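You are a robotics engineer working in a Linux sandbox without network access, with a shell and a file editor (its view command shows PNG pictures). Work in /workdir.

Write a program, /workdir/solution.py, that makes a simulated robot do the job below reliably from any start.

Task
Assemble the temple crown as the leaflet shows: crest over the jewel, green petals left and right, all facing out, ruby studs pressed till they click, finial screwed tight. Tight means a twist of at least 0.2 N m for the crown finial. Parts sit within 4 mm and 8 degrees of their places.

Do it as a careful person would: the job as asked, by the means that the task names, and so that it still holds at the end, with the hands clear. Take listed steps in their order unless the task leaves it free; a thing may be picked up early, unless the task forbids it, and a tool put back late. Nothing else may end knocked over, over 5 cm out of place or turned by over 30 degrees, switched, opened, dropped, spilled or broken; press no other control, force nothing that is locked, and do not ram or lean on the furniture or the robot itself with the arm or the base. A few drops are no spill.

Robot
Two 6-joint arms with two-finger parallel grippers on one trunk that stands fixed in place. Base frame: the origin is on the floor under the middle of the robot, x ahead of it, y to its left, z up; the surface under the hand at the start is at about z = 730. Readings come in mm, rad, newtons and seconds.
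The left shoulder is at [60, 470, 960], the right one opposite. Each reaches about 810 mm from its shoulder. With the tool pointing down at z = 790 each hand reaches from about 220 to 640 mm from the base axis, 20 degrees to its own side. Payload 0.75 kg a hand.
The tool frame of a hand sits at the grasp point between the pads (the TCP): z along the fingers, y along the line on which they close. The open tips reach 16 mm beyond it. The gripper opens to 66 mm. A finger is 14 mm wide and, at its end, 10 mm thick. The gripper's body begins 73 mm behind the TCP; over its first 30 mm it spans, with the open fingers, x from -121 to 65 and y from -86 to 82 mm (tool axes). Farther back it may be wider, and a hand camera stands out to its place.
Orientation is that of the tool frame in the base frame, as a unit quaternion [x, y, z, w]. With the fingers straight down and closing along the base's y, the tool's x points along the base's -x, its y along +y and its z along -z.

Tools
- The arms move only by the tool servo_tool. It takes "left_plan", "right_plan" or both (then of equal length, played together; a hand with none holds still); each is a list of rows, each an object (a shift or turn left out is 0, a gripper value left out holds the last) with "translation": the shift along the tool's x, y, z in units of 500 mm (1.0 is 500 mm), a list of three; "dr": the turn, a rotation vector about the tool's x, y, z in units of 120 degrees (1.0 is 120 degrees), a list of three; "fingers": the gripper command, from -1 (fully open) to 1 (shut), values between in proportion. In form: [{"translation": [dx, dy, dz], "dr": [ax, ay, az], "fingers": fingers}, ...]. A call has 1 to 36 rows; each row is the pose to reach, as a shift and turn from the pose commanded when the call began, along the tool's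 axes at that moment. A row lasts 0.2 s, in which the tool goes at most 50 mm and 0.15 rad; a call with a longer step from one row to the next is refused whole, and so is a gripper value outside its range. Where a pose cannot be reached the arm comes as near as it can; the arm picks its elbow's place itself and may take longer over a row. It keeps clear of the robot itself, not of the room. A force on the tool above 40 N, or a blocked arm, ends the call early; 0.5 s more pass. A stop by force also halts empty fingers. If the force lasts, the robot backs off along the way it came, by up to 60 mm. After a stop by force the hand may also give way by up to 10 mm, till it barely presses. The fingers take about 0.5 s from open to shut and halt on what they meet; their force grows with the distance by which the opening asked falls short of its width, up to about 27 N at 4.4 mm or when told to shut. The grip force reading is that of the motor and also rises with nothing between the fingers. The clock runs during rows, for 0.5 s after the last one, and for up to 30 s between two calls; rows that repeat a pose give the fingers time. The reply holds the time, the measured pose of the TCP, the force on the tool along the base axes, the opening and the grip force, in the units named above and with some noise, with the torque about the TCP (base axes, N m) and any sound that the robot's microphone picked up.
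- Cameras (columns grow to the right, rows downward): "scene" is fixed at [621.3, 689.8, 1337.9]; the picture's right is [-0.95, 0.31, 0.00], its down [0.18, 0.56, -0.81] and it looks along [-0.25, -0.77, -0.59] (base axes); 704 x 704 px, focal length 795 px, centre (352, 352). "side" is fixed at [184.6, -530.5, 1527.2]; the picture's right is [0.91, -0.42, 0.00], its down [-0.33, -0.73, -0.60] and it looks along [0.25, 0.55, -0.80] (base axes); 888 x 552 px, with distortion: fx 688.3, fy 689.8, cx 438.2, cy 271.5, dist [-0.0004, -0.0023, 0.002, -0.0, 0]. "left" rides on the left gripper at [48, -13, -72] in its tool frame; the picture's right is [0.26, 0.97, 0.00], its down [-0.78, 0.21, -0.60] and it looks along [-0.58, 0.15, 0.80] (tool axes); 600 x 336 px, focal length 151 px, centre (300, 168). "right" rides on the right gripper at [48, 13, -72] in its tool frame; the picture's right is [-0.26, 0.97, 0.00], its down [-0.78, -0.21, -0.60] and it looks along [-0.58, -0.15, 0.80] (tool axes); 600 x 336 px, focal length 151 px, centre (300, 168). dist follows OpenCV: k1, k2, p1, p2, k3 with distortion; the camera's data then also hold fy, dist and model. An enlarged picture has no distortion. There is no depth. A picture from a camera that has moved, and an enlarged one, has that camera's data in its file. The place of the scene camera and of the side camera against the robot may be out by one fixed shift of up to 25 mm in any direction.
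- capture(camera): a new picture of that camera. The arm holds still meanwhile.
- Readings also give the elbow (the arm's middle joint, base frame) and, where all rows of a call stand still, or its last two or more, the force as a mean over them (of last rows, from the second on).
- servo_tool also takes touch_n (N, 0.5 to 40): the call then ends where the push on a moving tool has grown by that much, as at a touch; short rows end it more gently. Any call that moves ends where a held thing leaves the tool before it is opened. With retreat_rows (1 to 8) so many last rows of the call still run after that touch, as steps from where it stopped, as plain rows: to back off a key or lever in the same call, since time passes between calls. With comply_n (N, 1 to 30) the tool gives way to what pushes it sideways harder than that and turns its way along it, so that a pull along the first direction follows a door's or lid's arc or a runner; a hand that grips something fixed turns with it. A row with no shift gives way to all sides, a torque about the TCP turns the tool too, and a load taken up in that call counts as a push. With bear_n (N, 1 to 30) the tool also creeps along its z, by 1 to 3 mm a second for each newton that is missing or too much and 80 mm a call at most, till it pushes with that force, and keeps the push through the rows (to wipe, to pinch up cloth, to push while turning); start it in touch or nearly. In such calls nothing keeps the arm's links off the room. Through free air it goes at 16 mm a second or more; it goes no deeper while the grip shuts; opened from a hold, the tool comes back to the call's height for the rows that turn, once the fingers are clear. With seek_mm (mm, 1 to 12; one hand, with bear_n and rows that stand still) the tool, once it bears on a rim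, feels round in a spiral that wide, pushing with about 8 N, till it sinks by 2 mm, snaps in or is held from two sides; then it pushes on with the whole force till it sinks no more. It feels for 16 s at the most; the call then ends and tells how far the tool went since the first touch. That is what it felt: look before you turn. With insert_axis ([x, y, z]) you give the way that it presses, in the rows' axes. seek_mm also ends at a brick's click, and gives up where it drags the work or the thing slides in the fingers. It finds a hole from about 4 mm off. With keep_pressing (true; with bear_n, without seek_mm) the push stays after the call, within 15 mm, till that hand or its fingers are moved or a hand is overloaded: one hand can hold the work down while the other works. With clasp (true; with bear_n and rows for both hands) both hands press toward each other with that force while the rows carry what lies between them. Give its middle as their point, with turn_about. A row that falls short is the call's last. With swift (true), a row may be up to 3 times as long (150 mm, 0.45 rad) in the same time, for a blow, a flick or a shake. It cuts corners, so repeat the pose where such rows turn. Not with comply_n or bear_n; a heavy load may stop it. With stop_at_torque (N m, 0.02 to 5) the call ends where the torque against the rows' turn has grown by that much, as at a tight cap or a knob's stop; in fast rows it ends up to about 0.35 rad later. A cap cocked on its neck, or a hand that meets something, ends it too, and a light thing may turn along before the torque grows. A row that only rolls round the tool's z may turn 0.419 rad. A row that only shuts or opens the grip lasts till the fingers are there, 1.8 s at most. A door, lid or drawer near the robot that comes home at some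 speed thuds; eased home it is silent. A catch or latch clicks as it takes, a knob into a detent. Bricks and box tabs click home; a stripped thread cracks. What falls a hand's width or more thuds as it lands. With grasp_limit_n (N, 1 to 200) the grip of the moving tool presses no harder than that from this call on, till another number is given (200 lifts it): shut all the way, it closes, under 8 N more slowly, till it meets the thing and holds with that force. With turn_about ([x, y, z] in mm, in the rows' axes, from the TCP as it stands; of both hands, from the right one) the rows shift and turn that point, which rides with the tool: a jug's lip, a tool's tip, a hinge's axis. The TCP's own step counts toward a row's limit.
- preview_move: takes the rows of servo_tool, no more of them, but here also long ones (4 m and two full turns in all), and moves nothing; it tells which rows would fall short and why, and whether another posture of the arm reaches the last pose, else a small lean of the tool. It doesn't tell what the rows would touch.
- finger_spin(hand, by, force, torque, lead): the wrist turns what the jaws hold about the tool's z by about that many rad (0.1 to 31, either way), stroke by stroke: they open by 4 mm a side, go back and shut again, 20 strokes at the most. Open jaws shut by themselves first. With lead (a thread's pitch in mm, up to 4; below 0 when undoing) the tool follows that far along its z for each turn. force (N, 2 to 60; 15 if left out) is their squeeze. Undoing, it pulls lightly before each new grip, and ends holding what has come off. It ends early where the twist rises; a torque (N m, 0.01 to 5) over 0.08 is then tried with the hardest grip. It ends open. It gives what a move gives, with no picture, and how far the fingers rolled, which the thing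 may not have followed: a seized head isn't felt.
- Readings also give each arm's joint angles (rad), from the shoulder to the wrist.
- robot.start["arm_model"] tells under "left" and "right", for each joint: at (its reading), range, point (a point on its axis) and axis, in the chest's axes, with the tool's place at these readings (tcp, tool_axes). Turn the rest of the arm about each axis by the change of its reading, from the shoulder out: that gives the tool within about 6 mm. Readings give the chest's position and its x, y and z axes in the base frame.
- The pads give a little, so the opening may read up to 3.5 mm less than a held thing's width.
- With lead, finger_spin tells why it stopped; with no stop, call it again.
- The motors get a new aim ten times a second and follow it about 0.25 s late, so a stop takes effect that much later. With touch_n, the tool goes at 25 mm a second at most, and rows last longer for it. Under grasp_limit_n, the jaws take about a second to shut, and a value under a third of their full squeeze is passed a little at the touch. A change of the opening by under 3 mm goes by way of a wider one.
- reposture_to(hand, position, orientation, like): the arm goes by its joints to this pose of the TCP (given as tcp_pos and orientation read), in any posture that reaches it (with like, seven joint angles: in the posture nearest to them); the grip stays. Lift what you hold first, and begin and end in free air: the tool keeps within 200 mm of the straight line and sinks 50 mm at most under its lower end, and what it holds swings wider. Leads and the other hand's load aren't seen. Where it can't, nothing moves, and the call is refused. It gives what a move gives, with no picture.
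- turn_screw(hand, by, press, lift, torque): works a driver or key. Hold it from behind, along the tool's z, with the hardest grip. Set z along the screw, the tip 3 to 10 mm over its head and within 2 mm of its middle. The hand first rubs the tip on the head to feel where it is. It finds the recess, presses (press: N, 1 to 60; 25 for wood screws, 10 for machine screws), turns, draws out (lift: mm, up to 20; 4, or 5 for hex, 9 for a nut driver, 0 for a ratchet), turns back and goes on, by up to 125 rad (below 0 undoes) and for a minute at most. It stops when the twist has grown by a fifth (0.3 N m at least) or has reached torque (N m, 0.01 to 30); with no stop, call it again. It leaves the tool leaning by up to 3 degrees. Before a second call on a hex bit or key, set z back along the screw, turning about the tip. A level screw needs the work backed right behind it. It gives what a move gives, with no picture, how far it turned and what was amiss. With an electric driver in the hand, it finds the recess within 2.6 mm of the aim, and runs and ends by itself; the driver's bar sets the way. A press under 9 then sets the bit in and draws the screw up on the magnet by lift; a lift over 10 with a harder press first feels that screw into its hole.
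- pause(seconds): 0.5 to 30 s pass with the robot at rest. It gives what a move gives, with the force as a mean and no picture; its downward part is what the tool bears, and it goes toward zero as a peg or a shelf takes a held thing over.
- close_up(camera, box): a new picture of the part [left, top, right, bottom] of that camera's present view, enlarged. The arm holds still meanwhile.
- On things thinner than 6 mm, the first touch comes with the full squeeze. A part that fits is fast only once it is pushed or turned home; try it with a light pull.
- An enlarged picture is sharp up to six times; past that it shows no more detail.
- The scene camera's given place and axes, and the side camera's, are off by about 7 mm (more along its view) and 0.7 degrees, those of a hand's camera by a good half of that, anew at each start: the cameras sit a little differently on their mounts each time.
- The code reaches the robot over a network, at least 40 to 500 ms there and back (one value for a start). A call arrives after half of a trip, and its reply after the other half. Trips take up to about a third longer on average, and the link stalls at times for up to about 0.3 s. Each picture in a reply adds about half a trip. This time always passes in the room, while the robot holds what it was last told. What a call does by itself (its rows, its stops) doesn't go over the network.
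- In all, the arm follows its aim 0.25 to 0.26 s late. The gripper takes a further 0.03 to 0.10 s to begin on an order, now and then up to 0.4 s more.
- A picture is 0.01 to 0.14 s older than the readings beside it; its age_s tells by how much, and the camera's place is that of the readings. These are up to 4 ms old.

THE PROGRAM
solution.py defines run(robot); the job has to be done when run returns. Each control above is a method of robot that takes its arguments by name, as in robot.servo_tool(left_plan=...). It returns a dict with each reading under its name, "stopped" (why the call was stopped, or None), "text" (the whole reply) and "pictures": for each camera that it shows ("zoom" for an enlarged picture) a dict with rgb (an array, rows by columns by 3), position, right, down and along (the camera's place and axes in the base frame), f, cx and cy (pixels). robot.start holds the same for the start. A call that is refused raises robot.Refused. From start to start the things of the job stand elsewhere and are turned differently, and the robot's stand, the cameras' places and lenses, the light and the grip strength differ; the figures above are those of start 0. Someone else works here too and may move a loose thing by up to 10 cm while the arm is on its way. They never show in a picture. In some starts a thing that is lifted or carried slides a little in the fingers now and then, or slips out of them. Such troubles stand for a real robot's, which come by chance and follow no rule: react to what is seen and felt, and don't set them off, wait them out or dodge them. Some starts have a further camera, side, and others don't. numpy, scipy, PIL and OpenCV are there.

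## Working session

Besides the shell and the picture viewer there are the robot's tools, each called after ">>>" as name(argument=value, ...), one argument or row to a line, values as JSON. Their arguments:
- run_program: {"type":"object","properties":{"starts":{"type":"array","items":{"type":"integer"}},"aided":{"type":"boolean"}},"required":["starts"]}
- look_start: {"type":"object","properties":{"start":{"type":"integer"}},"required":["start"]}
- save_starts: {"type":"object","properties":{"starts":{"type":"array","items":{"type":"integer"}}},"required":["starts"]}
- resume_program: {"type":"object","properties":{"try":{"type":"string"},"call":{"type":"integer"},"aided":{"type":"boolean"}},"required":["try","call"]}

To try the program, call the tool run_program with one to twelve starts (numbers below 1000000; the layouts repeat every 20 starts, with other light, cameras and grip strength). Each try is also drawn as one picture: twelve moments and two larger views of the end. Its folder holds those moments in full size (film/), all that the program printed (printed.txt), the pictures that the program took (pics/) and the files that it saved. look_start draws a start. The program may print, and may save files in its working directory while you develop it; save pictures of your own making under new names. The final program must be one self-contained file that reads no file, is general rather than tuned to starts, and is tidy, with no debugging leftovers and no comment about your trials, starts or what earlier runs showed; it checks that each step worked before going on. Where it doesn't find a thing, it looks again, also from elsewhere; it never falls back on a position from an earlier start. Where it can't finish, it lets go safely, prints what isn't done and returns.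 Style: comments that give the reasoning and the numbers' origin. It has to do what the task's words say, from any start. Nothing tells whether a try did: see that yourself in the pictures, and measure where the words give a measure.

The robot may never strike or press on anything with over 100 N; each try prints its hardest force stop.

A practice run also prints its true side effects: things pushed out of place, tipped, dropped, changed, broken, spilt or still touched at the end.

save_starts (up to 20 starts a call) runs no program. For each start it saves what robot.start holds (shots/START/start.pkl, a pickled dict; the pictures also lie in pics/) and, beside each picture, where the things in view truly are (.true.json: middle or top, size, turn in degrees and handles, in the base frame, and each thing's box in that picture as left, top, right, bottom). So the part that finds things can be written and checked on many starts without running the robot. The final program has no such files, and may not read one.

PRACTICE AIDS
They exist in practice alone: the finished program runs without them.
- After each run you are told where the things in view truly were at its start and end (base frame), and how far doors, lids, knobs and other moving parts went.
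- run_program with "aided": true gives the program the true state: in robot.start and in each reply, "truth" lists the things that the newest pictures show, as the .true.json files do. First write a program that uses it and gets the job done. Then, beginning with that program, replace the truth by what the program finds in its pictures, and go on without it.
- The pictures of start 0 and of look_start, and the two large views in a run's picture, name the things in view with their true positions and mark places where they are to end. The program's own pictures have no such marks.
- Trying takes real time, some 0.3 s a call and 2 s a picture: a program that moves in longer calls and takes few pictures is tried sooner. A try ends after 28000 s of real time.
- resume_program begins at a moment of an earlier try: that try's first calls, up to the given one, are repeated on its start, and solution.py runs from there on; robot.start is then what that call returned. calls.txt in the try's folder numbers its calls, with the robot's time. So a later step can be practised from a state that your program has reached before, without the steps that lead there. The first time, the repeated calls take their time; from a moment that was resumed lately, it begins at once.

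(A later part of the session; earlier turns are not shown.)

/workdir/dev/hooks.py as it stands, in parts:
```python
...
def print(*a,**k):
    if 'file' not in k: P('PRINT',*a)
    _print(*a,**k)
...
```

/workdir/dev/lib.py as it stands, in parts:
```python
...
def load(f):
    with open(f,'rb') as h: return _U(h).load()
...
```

```bash
cd /workdir; cat src/g_parts.py src/n_screw.py src/o_job.py
```

```text
# ---------------------------------------------------------------------------------------------
# The parts, measured in close-ups.  A part's origin is where it bears when assembled.
# ---------------------------------------------------------------------------------------------

def hole(x, y, z, radius=3.5):
    return circle(np.array([x, y, z]), radius, 14, ANY)


def grip(point, R, overlap):
    """Tool pose with the axes R whose fingertips reach so far beyond a point."""
    return pose(point - R @ (TIP - overlap * Z), R)


class Kind:
    """A sort of part.  grips: (tool pose in the part's frame, width there) for each way to hold it.
    turns: in how many yaws it looks the same, 36 standing for any.  tilts: the angles about its y
    at which it rests on level ground."""

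    def __init__(self, name, shape, grips, turns=1, tilts=(0,)):
        self.name, self.shape = name, shape
        self.grips, self.widths = (np.array(column) for column in zip(*grips))
        self.turns = pose(R=rz(np.arange(turns) * 2 * np.pi / turns))
        self.stances = [rz(yaw * DEG) @ ry(tilt * DEG) for tilt in tilts
                        for yaw in range(0, 360 if tilt % 180 else 360 // turns, 15)]

    def held(self, grip, width):
        """The same kind with no other grip than this."""
        return Kind(self.name, self.shape, [(grip, width)], len(self.turns))


def blade(half_width, height):
    """The pointed outline that the petals and the crest share."""
    profile = np.array([(0.7, 0), (0.92, 0.15), (1, 0.35), (0.9, 0.55), (0.66, 0.72), (0, 1)])
    return plate(profile * [half_width, height])


def leaf(name, pieces, height, edges):
    """A flat part with its face toward -x and a 14 x 15 mm tab.  It is held by its faces at this
    height; one that lies flat is held by its edges, at this (height, width)."""
    grips = [(grip(height * Z, leaning(yaw, lean), 3), 4.0)
             for yaw in (-90 * DEG, 90 * DEG) for lean in np.arange(-45, 46, 7.5) * DEG]
    grips += [(grip(edges[0] * Z, leaning(yaw, lean), 1.2), edges[1])
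              for yaw in (0, np.pi) for lean in (-90 * DEG, 90 * DEG)]
    return Kind(name, Shape(pieces + [plate([(5.5, -15), (7, -13.5), (7, 0)])], spacing=1.2), grips, 1, (90, -90))


def across(height, width, overlap, yaws=(0,), rise=0.0):
    """Grips across a round part's axis, from all sides; `rise` keeps a leaning tip's corner up."""
    return [(grip((height + rise * abs(np.sin(lean))) * Z, leaning(yaw * DEG, lean), overlap), width)
            for yaw in yaws for lean in np.arange(-180, 180, 7.5) * DEG]


def off_centre(grips, mm):
    """Adds steep grips with the fingers so far out to the side that they lean to, for tight places."""
    return grips + [(T @ pose(side * mm * X), width) for T, width in grips for side in (1, -1)
                    if T[2, 2] < -np.cos(16 * DEG) and side * T[2, 0] < 0.01]


def bead(name, profile, overlap, rise=0.0, tilts=(0, 180)):
    """A tier or ring with a 7 mm hole down its middle, held where it is widest."""
    radius, height = max(profile)
    shape = Shape([lathe(profile)], np.vstack([hole(0, 0, 0), hole(0, 0, profile[-1][1])]))
    return Kind(name, shape, across(height, 2 * radius, overlap, rise=rise), 36, tilts)


STUD_CIRCLE, WIDE_SHOULDER = 33.0, 38.0
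STUD_HOLES = STUD_CIRCLE * heading(np.arange(30, 360, 60) * DEG) + WIDE_SHOULDER * Z
BASE = Kind("base", Shape([lathe([(BASE_RADIUS, 0), (BASE_RADIUS, BASE_TOP)], 60),
                           lathe([(SPINDLE_RADIUS, BASE_TOP), (SPINDLE_RADIUS, SPINDLE_TOP)], 16)], SLOT_MOUTHS),
            across(20, 2 * BASE_RADIUS, 5))
# The leaves are held above their jewels, which end 24 mm (petals) and 32 mm (crest) over the tab.
RED_PETAL = leaf("red petal", [blade(18, 46)], 33, (16, 36))
GREEN_PETAL = leaf("green petal", [blade(18, 46)], 33, (16, 36))
CREST = leaf("crest", [blade(19, 68)], 41, (23, 38))
HALO = leaf("halo", [plate([(48.5 * np.sin(a), 92.5 - 48.5 * np.cos(a)) for a in np.arange(0, 181, 10) * DEG]),
                     plate([(9, 0), (9, 50)])], 105, (30, 18))
WIDE_TIER = Kind("wide tier",
                 Shape([lathe([(44.7, 0), (45.1, 20), (44.5, 34), (42.7, WIDE_SHOULDER)], 60),
                        lathe([(20, WIDE_SHOULDER), (20, 56)])],
                       np.vstack([hole(0, 0, 56)] + [hole(*p, 4.0) for p in STUD_HOLES])),
                 [g for g in across(49, 40, 5, range(0, 60, 10)) if g[0][2, 2] < -0.6], 6)
ROUND_TIER = bead("round tier", [(19.3, 0), (25.5, 9), (27.2, 14), (27.25, 17.5), (26.1, 23), (23.2, 28), (18, 32)], 8)
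# The ring is the same both ways up.
RING = bead("beaded ring", [(19.3, 0), (21, 3.5), (21.6, 6.5), (21, 9.5), (19.3, 13)], 3, 4, [0])
SMALL_TIER = bead("small tier", [(17.3, 0), (19.1, 5), (19.8, 10), (19.5, 15), (18, 20), (15.2, 24), (12.1, 27)], 5)
STUD = Kind("ruby stud", Shape([lathe([(6.5, 0), (6.5, 8.5)], 20), lathe([(5.5, 8.5), (5.5, 10.5), (3, 13.3)], 20),
                                lathe([(2.5, -7), (2.5, 0)], 12)], spacing=1.0),
            off_centre(across(7.5, 13, 3.5, rise=5), 3.5), 36, [90])
FINIAL = Kind("finial", Shape([lathe([(13, 0), (13, 12.5)], 30),
                               lathe([(6, 12.5), (10.3, 16.5), (11.5, 21.5), (10.3, 26.5), (5, 31)], 30),
                               lathe([(7, 31), (7, 32), (4, 34)], 20), lathe([(4, 34), (3.4, 39), (0.3, 45.5)], 16)],
                              spacing=1.5), across(9, 26, 3.5, rise=4), 36, (0, 100))
LEAVES, BEADS = (RED_PETAL, GREEN_PETAL, CREST, HALO), (ROUND_TIER, RING, SMALL_TIER)
# Points on what is red or green on a face: the petals' enamel, and the jewels of crest and base.
ENAMEL = np.array([[-2, -10, 16], [-2, 10, 16], [-2, 0, 31], [-2, -5, 7], [-2, 5, 7]], float)
FACES = {RED_PETAL: ENAMEL, GREEN_PETAL: ENAMEL, CREST: box([-3.5], (-1.5, 0, 1.5), (24.5, 27.5)),
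         BASE: box([-65], (-2, 0, 2), (16, 20))}
RUBY = box((-3, -1, 1, 3), (-3, -1, 1, 3), [10.5])  # points inside a stud's stone
HALF_TURN = pose(R=rz(np.pi))


class Place:
    """Where a part can sit: its pose on a carrier (None for the tray), how deep it goes in to get
    there, and how far the tool may lean from the upright there."""

    def __init__(self, on, seat, depth=0.0, lean=53 * DEG):
        self.on, self.seat, self.depth, self.lean = on, seat, depth, lean
        self.origin = self  # stays with the copies that differ only in yaw, or by a measurement

    def turned(self, turn):
        other = copy.copy(self)
        other.seat = self.seat @ turn
        return other

    @property
    def T(self):
        return self.seat if self.on is None else self.on.T @ self.seat


class Thing:
    """A part and where it is, or was before it got lost; one in a hand has that arm for a carrier."""

    def __init__(self, kind, place):
        self.kind, self.shape, self.place, self.lost = kind, kind.shape, place, place is None
        self.hold = None   # the grip by which it was taken last
        self.haunts = []   # the places that it may have dropped into, if it has left the fingers
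        self.fast = False  # whether it has snapped in, or is screwed tight

    @property
    def T(self):
        return self.place.T

    @property
    def middle(self):
        return apply(self.T, self.shape.middle)

    def move(self, T):
        """Notes that it is at the pose T, on the same carrier."""
        self.place = copy.copy(self.place)
        self.place.seat = T if self.place.on is None else inv(self.place.on.T) @ T

    def rides_on(self, other):
        on = self.place and self.place.on
        return on is other or isinstance(on, Thing) and on.rides_on(other)


def in_rack(x, y, z, depth):
    return Place(None, pose([x, y, z]), depth)


PETAL_RACKS = [in_rack(x, y, 20, 15) for y in (-150, -220, -290) for x in (-50, 20)]
CREST_RACK, HALO_STAND = in_rack(100, -160, 20, 15), in_rack(175, -275, 20, 35)
STUD_RACKS = [in_rack(x, y, 12, 7) for x in (180, 130) for y in (-50, 0, 50)]
# ---------------------------------------------------------------------------------------------
# The finial.  Only the last joint turns it: then the rest of the arm stands still, and the base,
# which slides at 3 N, isn't dragged about.
# ---------------------------------------------------------------------------------------------

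FINIAL_SEAT, THREAD_START, PITCH = 164.0, 6.3, 1.0  # over the mat, over the seat, and mm a turn
STROKE = 2.5  # the joint goes this far to either side (rad)
ADVANCE = PITCH * STROKE / np.pi  # mm a stroke
COLLAR = FINIAL.widths[0]
ROOM_TO_TURN = COLLAR + 10  # the fingers' opening while they go back
# With a weak grip the fingers slip round the collar at 0.15 N m, and the base turns on the mat at
# about as much.  A push cures both, so the tips are set where they can bear on the collar's upper edge.
TURNING = grip(13 * Z, leaning(0.0, 0.0), 0)
# Twists in N m beyond the reading while the thread runs, which is the joint's friction and 0.03 for
# the thread.  A reading strays by 0.02.
SEATED, TIGHT, AMPLE = 0.09, 0.21, 0.25


class Screwer(Carrier):
    """Starts the finial on its thread and screws it tight."""

    def __init__(self, robot):
        super().__init__(robot)
        self.running = []  # the twists that were read while the thread ran
        self.twist = 0.0   # the most beyond those that the finial has borne

    def start_thread(self, arm, finial, place):
        """Sets the finial on the spindle's end, and gives it most of a turn before it lets go."""
        for _ in range(4):
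            turned_place = self.line_up(arm, finial, place, -STROKE)
            # The fingers touch only near their tips, which mustn't get under the collar.
            if not 2.5 < apply(inv(finial.place.seat), TIP)[2] < 10:
                raise Trouble("the finial sits badly in the fingers")
            seat, tip = turned_place.T @ inv(finial.place.seat), finial.place.seat[:3, 3]
            arm.descend(seat, THREAD_START + 2.5, 0.6, tip)
            self.sink(arm, seat, tip, THREAD_START - 1.5, 2.5)
            arm.bear(2, tip)
            # On the spindle's rim it stands only 2 mm higher, which the readings can't tell; but it stands aside.
            views = [self.look_close(arm, finial.middle, 50)] + self.watchers(finial.middle - 20 * Z, 70, [finial])
            self.note(views, finial)  # DEV
            self.measure_crown(views)
            self.measure_in_hand(arm, finial, views)
            self.mark("thread", arm, place.T @ inv(finial.place.seat), finial.place.seat[:3, 3], 0)  # DEV
            if norm((finial.T - place.T)[:2, 3]) < 1.8:
                finial.place, finial.haunts = turned_place.turned(pose((THREAD_START - ADVANCE) * Z)), []
                self.stroke(arm, finial)
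                return
            arm.relax()
            arm.lift(12, 5)
            self.rise(arm)
        raise Trouble("the finial doesn't go onto the spindle")

    def turn_on(self, arm, angle):
        """Turns the finial on by this angle; returns the twist as read."""
        if not arm.roll(arm.goal[5] + angle) or not COLLAR - 5 < arm.width < COLLAR + 2:
            raise Trouble("the finial doesn't turn with the fingers")
        self.mark_twist("roll", arm, TIP)  # DEV
        return arm.read("moment")[2]

    def tighten(self, arm, finial):
        """Turns a seated finial on in steps that add 0.02 N m each; True if it comes tight."""
        for force in (12, 17, 23):  # this reads up to 30 N, and calls are stopped at 40
            if arm.push < force + 1:
                arm.bear(force, TIP)
        twists, most = [], 0.0
        while most < AMPLE and len(twists) < 30:
            twists.append(self.turn_on(arm, 0.06) - np.median(self.running))
            # Fingers that have slid down the collar rub on the small tier, which reads as a twist too.
            if arm.goal[5] > HIGHEST[5] or apply(arm.tool, TIP)[2] < finial.T[2, 3] + 5:
                return False
            most = max(most, sum(twists[-3:]) / 3)
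        self.mark_twist(f"tightened {np.round(twists, 2).tolist()} {np.median(self.running)}", arm, TIP)  # DEV
        self.twist = most
        return most > TIGHT

    def stroke(self, arm, finial):
        """Turns the finial on to the stroke's end or until it is tight, and opens; True if it is tight."""
        height = finial.T[2, 3] - FINIAL_SEAT
        near = height < ADVANCE + 0.8  # the pictures give the height to about half a mm
        arm.bear(12 if near else 2, TIP)
        try:
            for step in [0.06] + [0.2] * 24 if near else [STROKE / 3] * 6:
                twist = self.turn_on(arm, step)
                if not near:
                    self.running.append(twist)
                if twist > np.median(self.running) + SEATED:
                    return height < 3 and self.tighten(arm, finial)
            return False
        finally:
            arm.roll(arm.q[5])
            arm.relax()
            arm.grip(ROOM_TO_TURN)

    def measure_height(self, arm, finial, place):
        """Finds how far over its seat the finial stands on the spindle, with the fingers open."""
        at = finial.middle
        views = [self.look_close(arm, at - 15 * Z, 65)] + self.watchers(at - 40 * Z, 90, [finial])
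        self.note(views, finial)  # DEV
        self.measure_crown(views)
        poses = shifted(place.T, np.outer(np.arange(-1, 9.0), Z))
        fit = self.seek([finial], views, poses, 1.0, lambda T: belief([0.5, 0.5, 2], 0.5))
        if fit.sought > 20 and fit.share < SOME_FIT:
            finial.lost = True
            raise Trouble("the finial has come off the spindle")
        finial.move(fit.T)
        return finial.T[2, 3] - FINIAL_SEAT

    def screw_down(self, finial, place):
        """Turns a finial that has caught on the thread, stroke by stroke, until it is tight on its seat."""
        def grip_poses():
            return pose(finial.T[:3, 3]) @ FINIAL.turns @ TURNING

        def grip_pose():
            return min(grip_poses(), key=lambda T: abs(arm.joints_for(T)[5] + STROKE))

        arm = next((arm for arm in self.arms if norm(arm.miss(grip_poses()[0], TIP)) < 15), None)
        if arm is None:
            arm = max(self.arms, key=lambda arm: slack(arm.joints_for(grip_poses())).max())
            self.hover(arm, grip_pose(), 55, ROOM_TO_TURN)
            self.take_bearings(arm, finial.middle)
            arm.descend(grip_pose(), 20, 2)
        tight = False
        for _ in range(int(THREAD_START / ADVANCE) + 6):
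            if not tight:
                arm.roll(-STROKE)
            height = self.measure_height(arm, finial, place)
            self.mark_twist(f"height {height:.1f}", arm, TIP)  # DEV
            if tight:
                break
            arm.reach(grip_pose(), 0.6)
            arm.grip(0)
            tight = self.stroke(arm, finial)
        arm.lift(20, 5)
        self.rise(arm, 25)
        finial.fast = tight and height < 2
        if not finial.fast:
            raise Trouble("the finial doesn't come tight on its seat")
# ---------------------------------------------------------------------------------------------
# The job
# ---------------------------------------------------------------------------------------------

ATTEMPTS = 6  # at each step: enough for a part that is moved and drops as well


def is_askew(thing, place):
    """Whether a wide tier is turned by more than 5 of the 8 degrees that are allowed."""
    return thing.kind is WIDE_TIER and all(differ(thing.T, T, np.inf, 5) for T in place.T @ thing.kind.turns)


class Job(Screwer):
    """Goes through the leaflet."""

    def __init__(self, robot):
        super().__init__(robot)
        self.steps = []
        self.mounted = {}  # the thing in each of the leaflet's places

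    def leaflet(self):
        """The leaflet's steps in their order, as (kind, place); the jewel is under the slot at 180 degrees."""
        def in_slots(kind, *angles):
            return [(kind, Place(self.base, slot(degrees), 15)) for degrees in angles]

        def on_spindle(kind, height, **more):
            return [(kind, Place(self.base, pose(height * Z), SPINDLE_TOP - height, **more))]

        wide = next(thing for thing in self.things if thing.kind is WIDE_TIER)
        return (in_slots(CREST, 180) + in_slots(RED_PETAL, 45, 135, 315, 225) + in_slots(GREEN_PETAL, 90, 270)
                + on_spindle(WIDE_TIER, BASE_TOP) + [(STUD, Place(wide, pose(hole), 7)) for hole in STUD_HOLES]
                + on_spindle(ROUND_TIER, 92) + on_spindle(RING, 124) + on_spindle(SMALL_TIER, 137)
                + on_spindle(FINIAL, FINIAL_SEAT, lean=3 * DEG) + in_slots(HALO, 0))

    def free_hands(self, anyhow):
        """Takes the hands up from wherever a step broke off, and puts down what they hold."""
        for arm in sorted(self.arms, key=lambda arm: arm is self.offering):
            if not self.parked(arm):
                if arm.push > CONTACT:
                    arm.relax()
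                self.rise(arm)
        self.end_offer()
        for arm in self.arms:
            for thing in self.held_by(arm):
                self.check_hold(arm, thing)
                self.set_down(arm, thing, anyhow)

    def try_to_mount(self, kind, place, whim):
        spare = [thing for thing in self.things if thing.kind is kind and thing not in self.mounted.values()]
        thing = next((thing for thing in spare if thing.place.origin is place and not is_askew(thing, place)), None)
        if thing is None:
            arm, thing = self.fetch(spare, place, whim)
            if kind is FINIAL:
                self.start_thread(arm, thing, place)
            else:
                self.put(arm, thing, place)
                self.inspect(arm, thing)
        if is_askew(thing, place):
            raise Trouble(f"the {kind.name} is turned")
        if kind is FINIAL and not thing.fast:
            self.screw_down(thing, place)
        if kind is STUD and not thing.fast:
            self.press_home(thing)
        self.mounted[place] = thing

    def mount(self, kind, place):
        for attempt in range(ATTEMPTS):
            try:
                if attempt:
                    self.free_hands(attempt > 3)
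                self.survey()
                return self.try_to_mount(kind, place, 3.0 * attempt)
            except (Trouble, self.robot.Refused) as trouble:
                print(f"Trouble with the {kind.name}: {trouble}.")
        raise Trouble(f"the {kind.name} isn't on after {ATTEMPTS} attempts")

    def check_crown(self):
        """Looks the whole crown over; what isn't in its place any more no longer counts as mounted."""
        views = self.views_around(self.base.T[:3, 3] + 90 * Z, 125, self.crown())
        self.measure_crown(views)
        for place, thing in list(self.mounted.items()):
            seen = self.seen_in_place(thing, views)
            if not seen and seen is not None:
                self.look_again(thing)
            if thing.lost:
                del self.mounted[place]

    def assemble(self):
        self.calibrate()
        self.take_stock()
        self.steps = self.leaflet()
        for _ in range(2):
            for kind, place in self.steps:
                if place not in self.mounted:
                    self.mount(kind, place)
                    self.step_done(kind)  # DEV
            self.check_crown()
            if len(self.mounted) == len(self.steps):
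                return
        raise Trouble("a part has come out of its place again")

    def leave(self):
        """Lets go of everything and takes the hands away."""
        for attempt in range(ATTEMPTS):
            try:
                self.free_hands(attempt > 1)
                for arm in self.arms:
                    self.park(arm)
                return
            except (Trouble, self.robot.Refused) as trouble:
                print(f"Trouble in leaving: {trouble}.")


def run(robot):
    job = None
    try:
        job = Job(robot)
        job.assemble()
        print(f"The crown is assembled: its studs have clicked, and its finial has borne {job.twist:.2f} N m.")
    except (Trouble, robot.Refused) as trouble:
        undone = [kind.name for kind, place in job.steps if place not in job.mounted] if job and job.steps else ["all"]
        print(f"Not finished: {trouble}.  Still to be put on: {', '.join(undone)}.")
    if job:
        job.leave()
```

```bash
cd /workdir; cat src/l_handling.py; cat dev/lib.py dev/hooks.py dev/full.py; cat runs/026_start94/printed.txt; cat runs/026_start82/printed.txt
```

```text
# ---------------------------------------------------------------------------------------------
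# Taking and putting
# ---------------------------------------------------------------------------------------------

# Offsets of the tries at a mouth, which takes a part from about 1.5 mm off.  A try that fails may
# turn the part in the fingers, so each group of tries follows a new measurement.
PECKS = [np.zeros((1, 3)), np.zeros((1, 3)), 1.7 * heading(np.array([0, 180, 90, 270]) * DEG),
         2.8 * heading(np.array([45, 225, 135, 315]) * DEG)]


class Handler(Surveyor):
    """Takes one thing, and puts it into one place."""

    def take(self, arm, thing, index, turn):
        """Picks a thing up by the grip of this index, with the yaw `turn` among those that look the same."""
        kind = thing.kind
        hold, width = kind.grips[index], kind.widths[index]
        thing.place = thing.place.turned(kind.turns[turn])
        planned = thing.T
        self.hover(arm, thing.T @ hold, 45, float(opening_for(width, TAKING)))
        self.take_bearings(arm, thing.middle)
        self.confirm(arm, thing)
        if differ(planned, thing.T, 12, 20):
            raise Trouble(f"the {kind.name} has been moved")
        top = apply(thing.T, thing.shape.points)[:, 2].max()
        arm.descend(thing.T @ hold, min(top - apply(thing.T @ hold, TIP)[2] + 10, 26), 3)
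        self.confirm(arm, thing)
        T, place = thing.T @ hold, thing.place
        arm.reach(T, 1.0)
        arm.grip(0)
        # The pads give, so the opening reads up to 3.5 mm less than the width.
        if not max(width - 5, width / 3) < arm.width < width + 2:
            self.withdraw(arm)
            raise Trouble(f"the fingers didn't close on the {kind.name}")
        arm.gripped, thing.hold, thing.haunts, thing.fast = arm.width, hold, [place], False
        thing.place = Place(arm, small(gap(pose(), inv(arm.tool) @ T) * [1, 0, 1, 0, 1, 0]) @ inv(hold))
        if self.offering:
            self.offering.grip(float(opening_for(self.offering.width + 3, TAKING)))
        if not arm.lift(place.depth + 10, 4):
            self.let_go(arm, thing, place)
            raise Trouble(f"the {kind.name} is stuck")
        self.rise(arm)
        self.end_offer()
        self.check_hold(arm, thing)

    def check_hold(self, arm, thing):
        if arm.width < arm.gripped / 2:
            thing.place, thing.lost = Place(None, thing.T), True
            raise Trouble(f"the {thing.kind.name} has slipped out of the fingers")

    def offer(self, arm, thing, q):
        """Holds the thing up for the other hand to take."""
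        self.park(self.other(arm))
        self.travel(arm, q)
        self.check_hold(arm, thing)
        self.offering = arm

    def end_offer(self):
        """The hand on top leaves first."""
        if self.offering:
            self.park(self.other(self.offering))
            giver, self.offering = self.offering, None
            self.park(giver)

    def access_as_held(self, arm, thing, place):
        """Where the real grip doesn't serve, the planned one stands in if they differ as a measurement errs."""
        real = inv(thing.place.seat)
        for hold in (real, thing.hold):
            access = Access([arm], self.relief(), thing.kind.held(hold, arm.width + 2), place, PUTTING)
            if np.isfinite(access.cost[0, 0]) or differ(thing.hold, real, 4, 7):
                break
        return access

    def present(self, arm, thing):
        """Shows the thing to a fixed camera from the fingers' side, where a swing can't be mistaken."""
        self.rise(arm)
        q = arm.goal + self.rng.normal(size=(1500, 6)) * [0.25, 0.2, 0.3, 0.4, 0.4, 1.5]
        T, points = arm.tool_at(q), apply(thing.place.seat, thing.shape.points)
        usable = (slack(q) > 0.1) & (T[:, 2, 2] < -0.6) & (self.passage(arm).grade(q) == len(Passage.ASIDE))

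        def shown(q, view):
            P = apply(arm.tool_at(q), points)
            hidden = [shape.hides(S, view.eye, P) for _, shape, S in arm.solids(q, arm.width)]
            return (view.sees(P, 30) & ~np.any(hidden, 0)).mean() - 0.05 * norm(q - arm.goal)

        choices = [(q[i], view) for view in self.cameras.values() for i in
                   np.flatnonzero(usable & (np.abs((unit(view.eye - T[:, :3, 3]) * T[:, :3, 1]).sum(1)) > 0.6))[:40]]
        if choices:
            self.travel(arm, max(choices, key=lambda choice: shown(*choice))[0])
            self.check_hold(arm, thing)
            radius = thing.shape.radius + 30
            views = [self.look_close(arm, thing.middle, radius)] + self.watchers(thing.middle, radius, [thing])
            self.note(views, thing)  # DEV
            self.measure_in_hand(arm, thing, views, True)

    def line_up(self, arm, thing, place, roll=None):
        """Holds the thing just over its place and measures both; returns the place in the yaw to use.
        roll: the angle that the last joint is to have, for a round thing."""
        presented = False
        for _ in range(4):
            access = self.access_as_held(arm, thing, place)
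            if np.isinf(access.cost[0, 0]):
                break
            turn = access.turn[0, 0]
            if roll is not None:
                turn = np.abs(arm.joints_for(place.T @ thing.kind.turns @ inv(thing.place.seat))[:, 5] - roll).argmin()
            turned_place = place.turned(thing.kind.turns[turn])
            planned = turned_place.T @ inv(thing.place.seat)
            self.hover(arm, planned, place.depth + 35)
            self.check_hold(arm, thing)
            thing.haunts = [turned_place]
            self.take_bearings(arm, place.T[:3, 3])
            arm.descend(planned, place.depth + 15, 3)
            self.check_hold(arm, thing)
            at = apply(thing.T, thing.shape.low[2] * Z)
            views = [self.look_close(arm, at, thing.shape.radius + 30)] + self.watchers(at, 70, [thing])
            self.note(views, thing)  # DEV
            if place.on is not None:
                self.measure_crown(views)
            if not self.measure_in_hand(arm, thing, views) and not presented:
                self.present(arm, thing)
                presented = True
            elif differ(planned, turned_place.T @ inv(thing.place.seat), 6, 8):
                self.rise(arm)
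            else:
                return turned_place
        raise Trouble(f"the {thing.kind.name} sits askew in the fingers")

    def sink(self, arm, seat, tip, height, stride):
        """Lowers the tool until the tip is so high over its seat; False if it is held up on the way."""
        for _ in range(60):
            left = arm.miss(seat, tip)[2] - height
            if left < 0.3:
                return True
            if arm.push > CONTACT:
                break
            arm.glide(shifted(arm.tool_at(arm.goal), -np.clip(left + 0.5, 2, stride) * Z), 3)
        return False

    def enter(self, arm, seat, tip, depth):
        """Feels the tip into a mouth that is so high over its seat."""
        arm.descend(seat, depth + 1.8, 0.6, tip)
        # On the mouth's chamfer it takes a few N more to make the arm give way sideways.
        if not self.sink(arm, seat, tip, depth - 4, 2.5):
            arm.bear(6, tip)
            self.mark("nudge", arm, seat, tip, 5)  # DEV
        # A part that swings over in the fingers lets the hand down, too, but pushes it aside.
        miss = arm.miss(seat, tip)
        return miss[2] < depth - 3 and norm(miss[:2]) < 4 or snapped(arm.heard)

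    def insert(self, arm, thing, place):
        """Gets the thing started in its place; returns that, the tool's pose there and the thing's tip."""
        for offsets in PECKS:
            turned_place = self.line_up(arm, thing, place)
            seat, tip = turned_place.T @ inv(thing.place.seat), apply(thing.place.seat, thing.shape.low[2] * Z)
            for offset in offsets:
                if not place.depth or self.enter(arm, shifted(seat, offset), tip, place.depth):
                    return turned_place, seat, tip
                arm.relax()
                arm.lift(12, 5)
                self.check_hold(arm, thing)
            self.present(arm, thing)
        raise Trouble(f"the {thing.kind.name} doesn't go in")

    def put(self, arm, thing, place):
        arm.heard.clear()
        place, seat, tip = self.insert(arm, thing, place)
        if not place.depth:
            arm.descend(seat, 3, 1.5, tip)
        for force in (3, 6, 9, 12):
            self.sink(arm, seat, tip, 1, 12)
            arm.bear(force, tip)
            self.mark("press", arm, seat, tip, force)  # DEV
            if arm.miss(seat, tip)[2] < 3.5 and arm.push > CONTACT - 1.5 or snapped(arm.heard):
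                break
        else:
            raise Trouble(f"the {thing.kind.name} doesn't go down to its seat")
        if thing.kind is STUD and place.on is not None:
            self.snap(arm, tip)
        self.let_go(arm, thing, place)
        thing.fast = snapped(arm.heard)

    def snap(self, arm, point):
        """Presses harder and harder until a stud is heard to snap in; most do at under 10 N."""
        for force in (7, 12, 17, 22):
            if not snapped(arm.heard):
                arm.bear(force, point)

    def press_home(self, stud):
        """Presses a stud that stands in its hole down with the shut fingertips."""
        pusher = Kind("fingertips", STUD.shape, across(STUD.shape.high[2], 0.0, 0), 36)
        access = Access(self.arms, self.relief(stud), pusher, stud.place, 0)
        i, index = np.unravel_index(access.cost.argmin(), access.cost.shape)
        if np.isinf(access.cost[i, index]):
            raise Trouble("no hand can press on the ruby stud")
        arm, hold = self.arms[i], pusher.turns[access.turn[i, index]] @ pusher.grips[index]
        self.hover(arm, stud.T @ hold, 45, 20)
        self.take_bearings(arm, stud.middle)
        self.confirm(arm, stud)
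        arm.grip(0)
        arm.descend(stud.T @ hold, 7, 0.8)
        arm.heard.clear()
        self.sink(arm, stud.T @ hold, TIP, -3, 2.5)
        self.snap(arm, TIP)
        stud.fast = snapped(arm.heard)
        self.mark("pushed", arm, stud.T @ hold, TIP, stud.fast)  # DEV
        arm.relax()
        arm.lift(20, 5)
        self.rise(arm, 25)
        if not stud.fast:
            raise Trouble("the ruby stud doesn't click")

    def let_go(self, arm, thing, place):
        arm.relax()
        thing.place, thing.haunts = place, []
        self.withdraw(arm)

    def withdraw(self, arm):
        arm.grip(float(opening_for(arm.width + 2, LEAVING)))
        arm.lift(20, 5)
        self.rise(arm, 25)


def snapped(sounds):
    """Whether a stud is fast after these sounds: it snaps in, and pops out."""
    return [sound for sound in sounds if sound in ("snap", "click", "pop")][-1:] in (["snap"], ["click"])
import time, pickle, os, sys, types
np.set_printoptions(precision=1, suppress=True, linewidth=200)
LOG=open('log.txt','w')
def rx(a): return plane_turn(a,1,2)
def wrap(a,period=2*np.pi): return (a+period/2)%period-period/2
class Proxy:
    def __init__(s,robot,n=0): s._r=robot; s.n=n; s.start=robot.start; s.Refused=robot.Refused; s.last=robot.start; s.clock=0
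    def __getattr__(s,k):
        f=getattr(s._r,k)
        def g(**a):
            r=f(**a); s.n+=1; s.last=r
            if 'clock' in r: s.clock=r['clock']
            if r.get('truth'):
                with open('truth.pkl','ab') as h: pickle.dump((s.n,s.clock,[(t['name'],t['centre'],t['yaw'],t['tilt']) for t in r['truth']]),h)
            if s.clock>CAP or time.time()-T0>REAL_CAP: raise KeyError('cap')
            extra=[l for l in r['text'].split('\n') if l and not l.startswith(('clock','left_','right_','chest')) and ('joints allow' not in l or 'out of reach' in l) and 'stops so far' not in l] if k not in('close_up','capture') else []
            if r.get('stopped') or extra: P('   !!',k,r.get('stopped'),extra)
            return r
        return g
ROBOT=None; CAP=2600; T0=time.time(); REAL_CAP=100*60
def P(*a): print(f'[{ROBOT.n} {ROBOT.clock:.0f}]' if ROBOT else '',*a,file=LOG,flush=True)
class _P(pickle.Pickler):
    def persistent_id(s,o):
        if isinstance(o,Proxy): return ('robot',)
        if isinstance(o,Kind):
            for k,v in globals().items():
                if v is o and k.isupper(): return ('global',k)
        if isinstance(o,(type,types.FunctionType)) and globals().get(o.__name__) is o: return ('global',o.__name__)
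class _U(pickle.Unpickler):
    def persistent_load(s,i): return ROBOT if i[0]=='robot' else globals()[i[1]]
def dump(o,f):
    with open(f,'wb') as h: _P(h).dump(o)
def load(f):
    with open(f,'rb') as h: return _U(h).load()
def checkpoint(o,name=''):
    dump(o,f'ck_{ROBOT.n}.pkl'); P('checkpoint',ROBOT.n,name)
def guarded(f):
    def run(robot):
        import traceback
        try: f(robot)
        except Exception: P('CRASH',traceback.format_exc())
    return run
def begin(robot):
    global ROBOT
    ROBOT=Proxy(robot); return ROBOT
def resumed(run,n):
    ROBOT.n=n; return load(f'/workdir/runs/{run}/ck_{n}.pkl')
def save(v,name): cv2.imwrite(name+'.png',v.rgb[...,::-1]); dump(v,name+'.pkl')
def truth(name,near=None):
    r=[t for t in ROBOT.last.get('truth',[]) if name in t['name']]
    return [(t['name'],t['centre'],t['yaw'],t['tilt']) for t in r]
def quick_calibrate(A,O,n_views=4):
    sg=-1 if A.side=='right' else 1
    rng=np.random.default_rng(0)
    O.swing([np.array([sg*0.3,-0.3,1.8,0,1.5,0])])
    for n in range(n_views):
        while True:
            tg=np.array([60,-130,20.]) if (sg<0 and n%2) else np.array([30,0,30.])
            d=tg-A.root[:3,3];az=np.arctan2(d[1],d[0])
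            R=rz(az+rng.uniform(-50,50)*DEG)@ry(-rng.uniform(0,40)*DEG)@rz(rng.uniform(-130,130)*DEG*min(n,1))@np.diag([-1.,1,-1])
            cam=pose(R=R)@A.lens
            T=pose(tg-cam[:3,2]*rng.uniform(250,330)-cam[:3,3],R)
            q=A.joints_for(T)
            if slack(q)>0.1 and A.tool_at(np.linspace(A.q,q,20))[:,2,3].min()>min(215,A.tool[2,3]-3):break
        A.swing([q])
        v=A.picture()
        k=np.arange(-12,12.1,2)*DEG if n<1 else np.arange(-6,6.1,2)*DEG if n<3 else np.zeros(1)
        cams=np.array([turned(v.T,np.array(w),A.tool[:3,3]) for w in itertools.product(k,k,k)])
        v2,f=search_tray(v,cams,True)
        z=A.picture(tg,2.5); z=z.at(v2.T@inv(v.T)@z.T)
        f=fit_outline([v2,z],lambda e:tray_outline(e,True),np.eye(4),[4,3,2,2],belief(30,10))
        A.learn(z.at(inv(f.T)@z.T),f.information)
def relook(A,at=None,zoom=1.5,bare=True):
    v=A.picture(at,zoom); v2,f=fit_tray(v,[5,3,2,2],bare,belief(5,2)); g=gap(A.tool,v2.T@inv(A.lens)); A.learn(v2,f.information); P('relook',f.hits,round(f.share,2),g[:3],g[3:]/DEG); return v2
def state(A,t,T=None):
    P(t,'tcp',A.tool[:3,3],'miss',A.miss(T) if T is not None else '','w',A.width,'grip',A.read('finger_force'),'F',A.read('wrist_force'),'M',A.read('moment'))
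def setup(robot):
    fixed,fit=find_tray(View(robot.start['pictures']['scene']))
    tray=fixed.told@inv(fixed.T)
    tray=pose([tray[0,3],tray[1,3],745])
    arms={s:Arm(robot,s,tray) for s in ('left','right')}
    quick_calibrate(arms['left'],arms['right'],5); quick_calibrate(arms['right'],arms['left'],5)
    return fixed,arms['left'],arms['right']
def fixed_zoom(fixed,at,zoom=6,cam='scene'):
    half=fixed.size/zoom/2; m=np.clip(fixed.project(at),half,fixed.size-half)
    return View(ROBOT.close_up(camera=cam,box=np.r_[m-half,m+half].tolist())['pictures']['zoom'],fixed.T)
def leaf_grasp(side,lean,h):
    R=leaning(side*np.pi/2,lean*DEG)
    return pose(h*Z-R[:,2]*13,R)
def wrap_log(cls,name,after):
    f=getattr(cls,name)
    def g(s,*a,**k):
        ctx=after(s,a,None,True); r=f(s,*a,**k); after(s,a,r,ctx); return r
    setattr(cls,name,g)
def _seek(s,a,r,ctx):
    if ctx is True: return a[0][0].T.copy()
    g=gap(ctx,r.T); P('  fit',a[0][0].kind.name,len(a[1]),'v',r.hits,round(r.share,2),g[:3],g[3:]/DEG)
wrap_log(Finder,'seek',_seek)
def _settle(s,a,r,ctx):
    pt=a[3] if len(a)>3 else TIP
    if ctx is True: return (ROBOT.n,s.miss(a[0],pt))
    if a[2]<2: P('  descend',ctx[1],'->',s.miss(a[0],pt),'in',ROBOT.n-ctx[0],'turn',gap(a[0],s.tool)[3:]/DEG)
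wrap_log(Arm,'descend',_settle)
def _sink(s,a,r,ctx):
    if ctx is True: return ROBOT.n
    P('  sink to',a[3],r,a[0].miss(a[1],a[2]),'in',ROBOT.n-ctx,'F',a[0].read('wrist_force'))
wrap_log(Handler,'sink',_sink)
def _grip(s,a,r,ctx):
    if ctx is True: return s.tool
    P('  grip',a[0],'w',s.width,'f',s.read('finger_force'),'moved',gap(ctx,s.tool)[:3])
wrap_log(Arm,'grip',_grip)
def note(s,views,thing):
    dump(([slim(v) for v in views],[(t.kind.name,t.T) for t in [thing]+s.crown()]),f'p{ROBOT.n:04d}_{thing.kind.name.replace(" ","")}.pkl')
Finder.note=note
def noted_verdict(s,t,f,views):
    P('  verdict',t.kind.name,f.hits,round(f.share,2))
    if views: s.note(views,t)
Finder.noted_verdict=noted_verdict
def mark_twist(s,w,A,tip): P('  ',w,'q6 %.3f'%A.q[5],'tip',apply(A.tool,tip)-s.base.T[:3,3]-164*Z,'w',A.width,'F',A.read('wrist_force'),'M',A.read('moment'))
Finder.mark_twist=mark_twist
def step_done(s,kind):
    t=list(s.mounted.values())[-1]; o=getattr(s,'o',None)
    tr=[(x['centre'],x['yaw'],x['tilt']) for x in ROBOT.last.get('truth',[]) if kind.name in x['name'] and norm(x['centre']-o-t.middle)<20] if o is not None else ''
    P('DONE',kind.name,'truth',tr,'model',t.middle+(0 if o is None else o),'base',s.base.T[:2,3],round(rotvec(s.base.T[:3,:3])[2]/DEG,1),'cpu',round(time.process_time())); checkpoint(s)
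Finder.step_done=step_done
_print=print
def print(*a,**k):
    if 'file' not in k: P('PRINT',*a)
    _print(*a,**k)
def mark(s,what,arm,seat,tip,x): P('  ',what,x,arm.miss(seat,tip),'F',arm.read('wrist_force'),'w',arm.width)
Finder.mark=mark
def chosen(s,b):
    t,A,g=b[1],b[2],b[3]; G=t.kind.grips[g]; e=b[5]
    P('==',t.kind.name,t.T[:3,3],'->',e.T[:3,3] if isinstance(e,Place) else ('offer',e,A.tool_at(e)[:3,3]),A.side[0].upper(),round(b[0],1),'lean',round(np.arctan2(-G[2,0],-G[2,2])/DEG))
Finder.chosen=chosen
TRACE=[]
_send=Arm.send
def send(s,aims,**o):
    q0=s.q.copy(); a0=s.aim.copy(); r=_send(s,aims,**o)
    TRACE.append(dict(n=ROBOT.n,t=ROBOT.clock,side=s.side,a0=a0,q0=q0,aims=np.array(aims),q=s.q.copy(),goal=s.goal.copy(),F=np.array(s.read('wrist_force')),M=np.array(s.read('moment')),w=s.width,ok=r,by=[sys._getframe(k).f_code.co_name for k in (1,2,3)]))
    with open('trace.pkl','ab') as h: pickle.dump(TRACE.pop(),h)
    return r
Arm.send=send
def slim(v):
    v=copy.copy(v); v.solids=[(o.kind.name if isinstance(o,Thing) else getattr(o,'side',o),SHAPEID.get(id(sh)),T) for o,sh,T in v.solids]; return v
SHAPES=[FINGERS[1],FINGERS[-1],HAND_BODY,LINK]+RACK_SHAPES+[k.shape for k in (BASE,RED_PETAL,GREEN_PETAL,CREST,HALO,WIDE_TIER,ROUND_TIER,RING,SMALL_TIER,STUD,FINIAL)]+[SLAB]
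SHAPEID={id(s):i for i,s in enumerate(SHAPES)}
def note_found(s,views,spot,found):
    dump(([slim(v) for v in views],spot,[(t.kind.name,t.T) for t in s.things if not t.lost],[(t.kind.name,f.T,f.hits,f.share) for f,t in found]),f'id{ROBOT.n:04d}.pkl')
    P('identify',spot,len(views),' '.join(f'{t.kind.name.split()[0]}{"^" if f.T[2,2]>0.5 else "v"}:{f.hits}/{f.share:.2f}' for f,t in sorted(found,key=lambda p:-p[0].share)[:4]))
Finder.note_found=note_found
def note_overview(s,v,depth):
    if not hasattr(v,'noted'): v.noted=1; dump(slim(v),f'ov{ROBOT.n:04d}.pkl')
Finder.note_overview=note_overview
_run=run; _init=Job.__init__
def init(s,robot):
    _init(s,robot); tr={t['name']:t for t in robot.start.get('truth',[])}
    if 'gold crest' in tr: s.o=np.array(tr['gold crest']['centre'])-[100,-160,46]
Job.__init__=init
@guarded
def run(robot): _run(begin(robot))
Trouble with the finial: no hand can get the finial to its place.
Trouble with the finial: no hand can get the finial to its place.
Trouble with the finial: no hand can get the finial to its place.
Trouble with the finial: no hand can get the finial to its place.
Trouble with the finial: no hand can get the finial to its place.
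Trouble with the finial: no hand can get the finial to its place.
Not finished: the finial isn't on after 6 attempts.  Still to be put on: finial, halo.
Trouble with the green petal: the green petal doesn't go down to its seat.
Trouble with the beaded ring: the left arm was stopped on its way.
Trouble with the beaded ring: the beaded ring has slipped out of the fingers.
The crown is assembled: its studs have clicked, and its finial has borne 0.26 N m.
```

```bash
cd /workdir; cat src/i_room.py; ls runs/024_start74 | grep ck_; grep -n "==\|DONE" runs/024_start74/log.txt | tail -14 | cut -c1-220; ls runs/026_start94 runs/026_start94/film; python3 -c "
import pickle,numpy as np
for s in (94,74,86,82):
    d=pickle.load(open(f'shots/{s}/start.pkl','rb'))
    print(s,d['chest position'],d['arm_model']['left']['point'][1],d['arm_model']['right']['point'][1])
print(d['arm_model']['left']['range'])
"
```

```text
# ---------------------------------------------------------------------------------------------
# The room as the program knows it: cameras, arms and things, and moves through the free air
# ---------------------------------------------------------------------------------------------

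# Someone may put a loose part down anywhere, so the hands travel over the highest of them.
ANYTHING_LOOSE = Shape([box((-200, 260), (-450, 550), (TABLE, 45))], spacing=100)


class Room:
    """What is where, and how to get a hand or a camera's view there."""

    def __init__(self, robot):
        self.robot, self.rng = robot, np.random.default_rng(0)
        tray = find_tray(robot)
        self.furniture, self.last_relief = furniture(tray), (None, None)
        self.arms = [Arm(robot, side, tray) for side in ("left", "right")]
        self.base = Thing(BASE, Place(None, pose()))
        self.things = [self.base]
        self.offering = None  # the arm that holds a thing up for the other to take
        fixed = {name: View(picture) for name, picture in robot.start["pictures"].items() if name in ("scene", "side")}
        self.cameras = {name: view.at(inv(tray) @ view.told) for name, view in fixed.items()}
        self.rests = {arm: self.resting_place(arm) for arm in self.arms}

    def other(self, arm):
        return self.arms[arm is self.arms[0]]

    def nearer_arm(self, at):
        return min(self.arms, key=lambda arm: norm(arm.root[:3, 3] - at))

    def held_by(self, arm):
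        return [thing for thing in self.things if not thing.lost and thing.place.on is arm]

    def relief(self, *but, more=()):
        """The heights of the furniture, of the things but those and the held ones, and of more solids."""
        solids = [(thing.shape, thing.T) for thing in self.things
                  if thing not in but and not thing.lost and not isinstance(thing.place.on, Arm)] + list(more)
        key = b"".join(T.tobytes() for _, T in solids)
        if key != self.last_relief[0]:
            self.last_relief = key, Relief(solids, self.furniture)
        return self.last_relief[1]

    def parked(self, arm):
        return np.abs(arm.goal - self.rests[arm]).max() < 0.1

    # --- moves ---

    def passage(self, arm, opening=None):
        loads = [apply(thing.place.seat, thing.shape.points[::3]) for thing in self.held_by(arm)]
        more = [(ANYTHING_LOOSE, pose())]
        more += [(thing.shape, thing.T) for thing in self.things if thing.lost and thing.place and thing.place.depth]
        if self.offering is self.other(arm):
            more += [solid[1:] for solid in self.offering.solids(self.offering.q, self.offering.width)]
            more += [(thing.shape, thing.T) for thing in self.held_by(self.offering)]
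        return Passage(arm, self.relief(more=more), max(arm.width, opening or 0), loads)

    def clear_height(self, arm, T, least, opening=None):
        """The height over the pose T from which the hand can travel, or as near to it as the arm reaches."""
        heights = np.linspace(0, max(self.passage(arm, opening).headroom(T), least), 30)
        room = slack(arm.joints_for(shifted(T, np.outer(heights, Z))))
        return heights[np.cumprod(room >= min(room[0], 0) - 0.02).sum() - 1]

    def rise(self, arm, least=0.0):
        arm.lift(self.clear_height(arm, arm.tool, least))

    def travel(self, arm, q, opening=None):
        """Takes the hand over all that stands about, to these joint angles."""
        if arm.adrift:
            arm.anchor()
        if not arm.swing(self.passage(arm, opening).route(arm.goal, q), opening):
            raise Trouble(f"the {arm.side} arm was stopped on its way")

    def hover(self, arm, T, least, opening=None):
        """Brings the hand over the pose T, the other arm having made way."""
        if self.offering is not self.other(arm):
            self.park(self.other(arm))
        self.travel(arm, arm.joints_for(shifted(T, self.clear_height(arm, T, least, opening) * Z)), opening)

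    def resting_place(self, arm):
        """Joint angles off to the arm's side at which it hides least of the tray from the fixed cameras."""
        outward = 1 if arm.side == "left" else -1
        spots = np.vstack([box(range(-100, 240, 60), range(-300, 480, 60), [20]),
                           box(range(-60, 61, 30), range(-60, 61, 30), (40, 100, 160))])

        def hidden(q):
            return sum(np.any([shape.hides(T, view.eye, spots) for _, shape, T in arm.solids(q, 66)], 0).sum()
                       for view in self.cameras.values()) + 20 * abs(q[0])

        rests = np.array([[outward * waist, shoulder, elbow, 0, 1.4, 0] for waist in (-0.1, 0.1, 0.5, 0.9, 1.3)
                          for shoulder, elbow in ((-0.45, 1.8), (0.1, 1.35))])
        return min(rests[self.passage(arm).grade(rests) == len(Passage.ASIDE)], key=hidden)

    def park(self, arm):
        if not self.parked(arm):
            self.travel(arm, self.rests[arm])

    # --- pictures ---

    def solids(self, seer=None):
        solids = [(thing, thing.shape, thing.T) for thing in self.things if not thing.lost]
        solids += [(TRAY, shape, pose()) for shape in RACK_SHAPES + [SLAB]]
        for arm in self.arms:
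            solids += arm.solids(arm.q, arm.width)[:2 if arm is seer else None]  # its own body is behind it
        return solids

    def look(self, arm, at=None, zoom=1):
        view = arm.picture(at, zoom)
        view.solids = self.solids(arm)
        return view

    def look_close(self, arm, at, radius):
        """The hand camera's picture of all within this radius of a point."""
        distance = norm(at - (arm.tool @ arm.lens)[:3, 3])
        return self.look(arm, at, np.clip(arm.whole.size[1] / 2 * distance / radius / arm.whole.f, 1, 6))

    def watch(self, name, at=None, radius=None):
        """A fixed camera's picture, of all within a radius of a point if these are given."""
        whole = self.cameras[name]
        half = middle = whole.size / 2
        if at is not None:
            half = half * np.clip(radius * whole.f / norm(at - whole.eye) / half.min(), 1 / 6, 1)
            middle = np.clip(whole.project(at), half, whole.size - half)
        reply = self.robot.close_up(camera=name, box=np.r_[middle - half, middle + half].tolist())
        view = View(reply["pictures"]["zoom"], whole.T)
        view.solids = self.solids()
        return view

    def watchers(self, at, radius, but=()):
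        """Close-ups from those fixed cameras that have a free view of some of this region."""
        spots = at + radius * box(*[(-0.4, 0.4)] * 3)
        names = []
        for name, whole in self.cameras.items():
            whole.solids = self.solids()
            if whole.shows(spots, but).sum() >= 3:
                names.append(name)
        return [self.watch(name, at, radius) for name in names]

    # --- calibration ---

    def sight_tray(self, views):
        """The first of these views from one place, set where the tray shows it to be, and the information;
        (None, None) if the tray doesn't fit well."""
        fit = fit_outline(views, lambda eye: tray_outline(eye, True), pose(), [4, 3, 2, 2], belief(30, 10),
                          [self.base, TRAY])
        if fit.share > 0.5 and fit.hits > 120:
            return views[0].at(inv(fit.T) @ views[0].T), fit.information
        return None, None

    def calibrate_arm(self, arm, aside):
        """Has the arm look five times at the tray, at its middle and at a point aside in turn."""
        for attempt in range(12):
            at = np.array(aside if attempt % 2 else [30, 0, 30], float)
            self.look_from_above(arm, at, 300, lowest=SPINDLE_TOP + 65)
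            # The readings are up to 6 degrees off at first, and good to a degree after three views.
            done = len(arm.sightings)
            doubt = np.arange(-12, 13, 2) if done < 1 else np.arange(-6, 7, 2) if done < 3 else [0]
            whole = self.look(arm)
            cameras = [turned(whole.T, w * DEG, arm.tool[:3, 3]) for w in box(doubt, doubt, doubt)]
            found, _ = search_tray(whole, np.array(cameras), True)
            view, information = self.sight_tray([found, self.look(arm, at, 2.5).at(found.T)])
            if view:
                arm.learn(view, information)
            if len(arm.sightings) == 5:
                return
        raise Trouble(f"the {arm.side} hand's camera doesn't make out the tray")

    def calibrate(self):
        """Calibrates the arms, and sets the fixed cameras' places right; one that can't be is left aside."""
        for arm, aside in zip(self.arms, ([60, 200, 10], [60, -130, 20])):
            self.calibrate_arm(arm, aside)
        self.park(self.arms[1])
        for name, whole in list(self.cameras.items()):
            cameras = shifted(whole.T, box(range(-40, 41, 5), range(-40, 41, 5), (-20, 0, 20)))
            found, _ = search_tray(self.watch(name), cameras, True)
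            self.cameras[name] = whole.at(found.T)
            view, _ = self.sight_tray([found, self.watch(name, np.array([60.0, -60, 20]), 170)])
            if view:
                self.cameras[name] = whole.at(view.T)
            else:
                del self.cameras[name]

    def look_from_above(self, arm, at, distance, slant=(0, 60), lowest=0.0):
        """Takes the hand camera to a random place with a free view of a point: so far from it, and
        between these angles from the upright.  The hand stays if it has no such place."""
        self.park(self.other(arm))
        passage, solids = self.passage(arm, 66), [solid for solid in self.solids() if solid[0] is not arm]
        toward = np.arctan2(*(at - arm.root[:3, 3])[1::-1])
        for _ in range(2000):
            yaw, lean, roll = self.rng.uniform([-60, -45, -150], [60, 15, 150]) * DEG
            R = rz(toward + yaw) @ ry(lean) @ rz(roll) @ np.diag([-1.0, 1, -1])
            camera = pose(R=R) @ arm.lens
            eye = at - camera[:3, 2] * distance * self.rng.uniform(0.85, 1.15)
            T = pose(eye - camera[:3, 3], R)
            q, before = arm.joints_for(T), np.array([at + 0.15 * (eye - at)])
            if (slant[0] < np.arccos(-camera[2, 2]) / DEG < slant[1] and T[2, 3] > lowest and slack(q) > 0.1
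                    and passage.grade(q[None])[0] == len(Passage.ASIDE)
                    and not any(shape.hides(S, eye, before) for _, shape, S in solids)):
                return self.travel(arm, q, 66)

    def take_bearings(self, arm, at):
        """Adds a view of the racks and the mat's border from where the hand is to the arm's calibration."""
        view, fit = fit_tray(self.look(arm, at, 1.5), [5, 3, 2, 2], prior=belief(5, 2))
        if fit.share > 0.5 and fit.hits > 30:
            arm.learn(view, fit.information)
ck_1156.pkl
ck_1230.pkl
ck_162.pkl
ck_238.pkl
ck_280.pkl
ck_318.pkl
ck_355.pkl
ck_391.pkl
ck_432.pkl
ck_481.pkl
ck_518.pkl
ck_559.pkl
ck_597.pkl
ck_634.pkl
ck_682.pkl
ck_720.pkl
ck_784.pkl
ck_828.pkl
ck_869.pkl
237:[720 1143] DONE ruby stud truth [([393.0, 57.0, 822.0], -140.0, 0)] model [393.3  57.  822.4] base [-0.3  0.2] -0.0 cpu 367
239:[720 1143] == round tier [ 32.9 451.3  15.3] -> ('offer', array([-1.4,  0.9,  1.5,  2.5,  2. ,  1. ]), array([-109.9,  -29.1,  326.1])) L 17.2 lean -142
244:[736 1186] == round tier [-101.2  -29.7  316. ] -> [-0.3  0.3 92.1] R 0.1 lean 15
260:[784 1257] DONE round tier truth [([392.0, 24.0, 853.0], -135.0, 0)] model [391.8  23.9 852.7] base [-0.3 -0.3] -0.0 cpu 400
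262:[784 1257] == beaded ring [191.6 210.3  -0.5] -> [ -0.1  -0.1 123.7] L -0.0 lean 15
279:[828 1321] DONE beaded ring truth [([392.0, 23.0, 875.0], 81.0, 0)] model [392.   23.7 875.3] base [-0.2 -0.1] -0.1 cpu 422
281:[828 1321] == small tier [-91.9 355.9   0.2] -> [  0.   -0.3 136.8] L 0.1 lean -15
296:[869 1382] DONE small tier truth [([391.0, 23.0, 895.0], 21.0, 0)] model [392.2  23.4 895.3] base [-0.1 -0.3] -0.1 cpu 447
298:[869 1382] == finial [141.2  89.2   0.5] -> [ -4. 170.   0.] L 9.0 lean -23
307:[900 1426] == finial [ -4. 170.   0.] -> [  0.2  -0.6 163.8] L 2.6 lean 0
466:[1156 1951] DONE finial truth [] model [391.8  23.9 931.5] base [-0.4  0. ] -1.7 cpu 682
468:[1156 1951] == halo [ 175. -275.   20.] -> [  20. -290.   20.] R 6.3 lean -7
480:[1192 2002] == halo [  20. -290.   20.] -> [51.6 -1.6 35.4] R 0.6 lean -23
495:[1230 2054] DONE halo truth [([443.0, 22.0, 844.0], 88.0, 0)] model [443.5  22.6 843.8] base [-0.5  0.1] -1.6 cpu 718
runs/026_start94:
calls.txt
film
film.png
pics
printed.txt
solution.py

runs/026_start94/film:
00_0s.png
01_41s.png
02_81s.png
03_138s.png
04_235s.png
05_327s.png
06_509s.png
07_696s.png
08_911s.png
09_1071s.png
10_1259s.png
11_1403s.png
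94 [-0.0, -0.0, 960.1] [60.0, 470.0, 0.0] [60.0, -470.0, 0.0]
74 [-0.1, 0.2, 959.9] [60.0, 470.0, 0.0] [60.0, -470.0, 0.0]
86 [0.1, -0.2, 959.9] [60.0, 470.0, 0.0] [60.0, -470.0, 0.0]
82 [-0.0, 0.1, 960.1] [60.0, 470.0, 0.0] [60.0, -470.0, 0.0]
[[-3.05433, 3.05433], [-1.81514, 1.22173], [0.0, 0.0], [0.03491, 3.10669], [-3.05433, 3.05433], [-1.8326, 2.19911], [-3.05433, 3.05433]]
```

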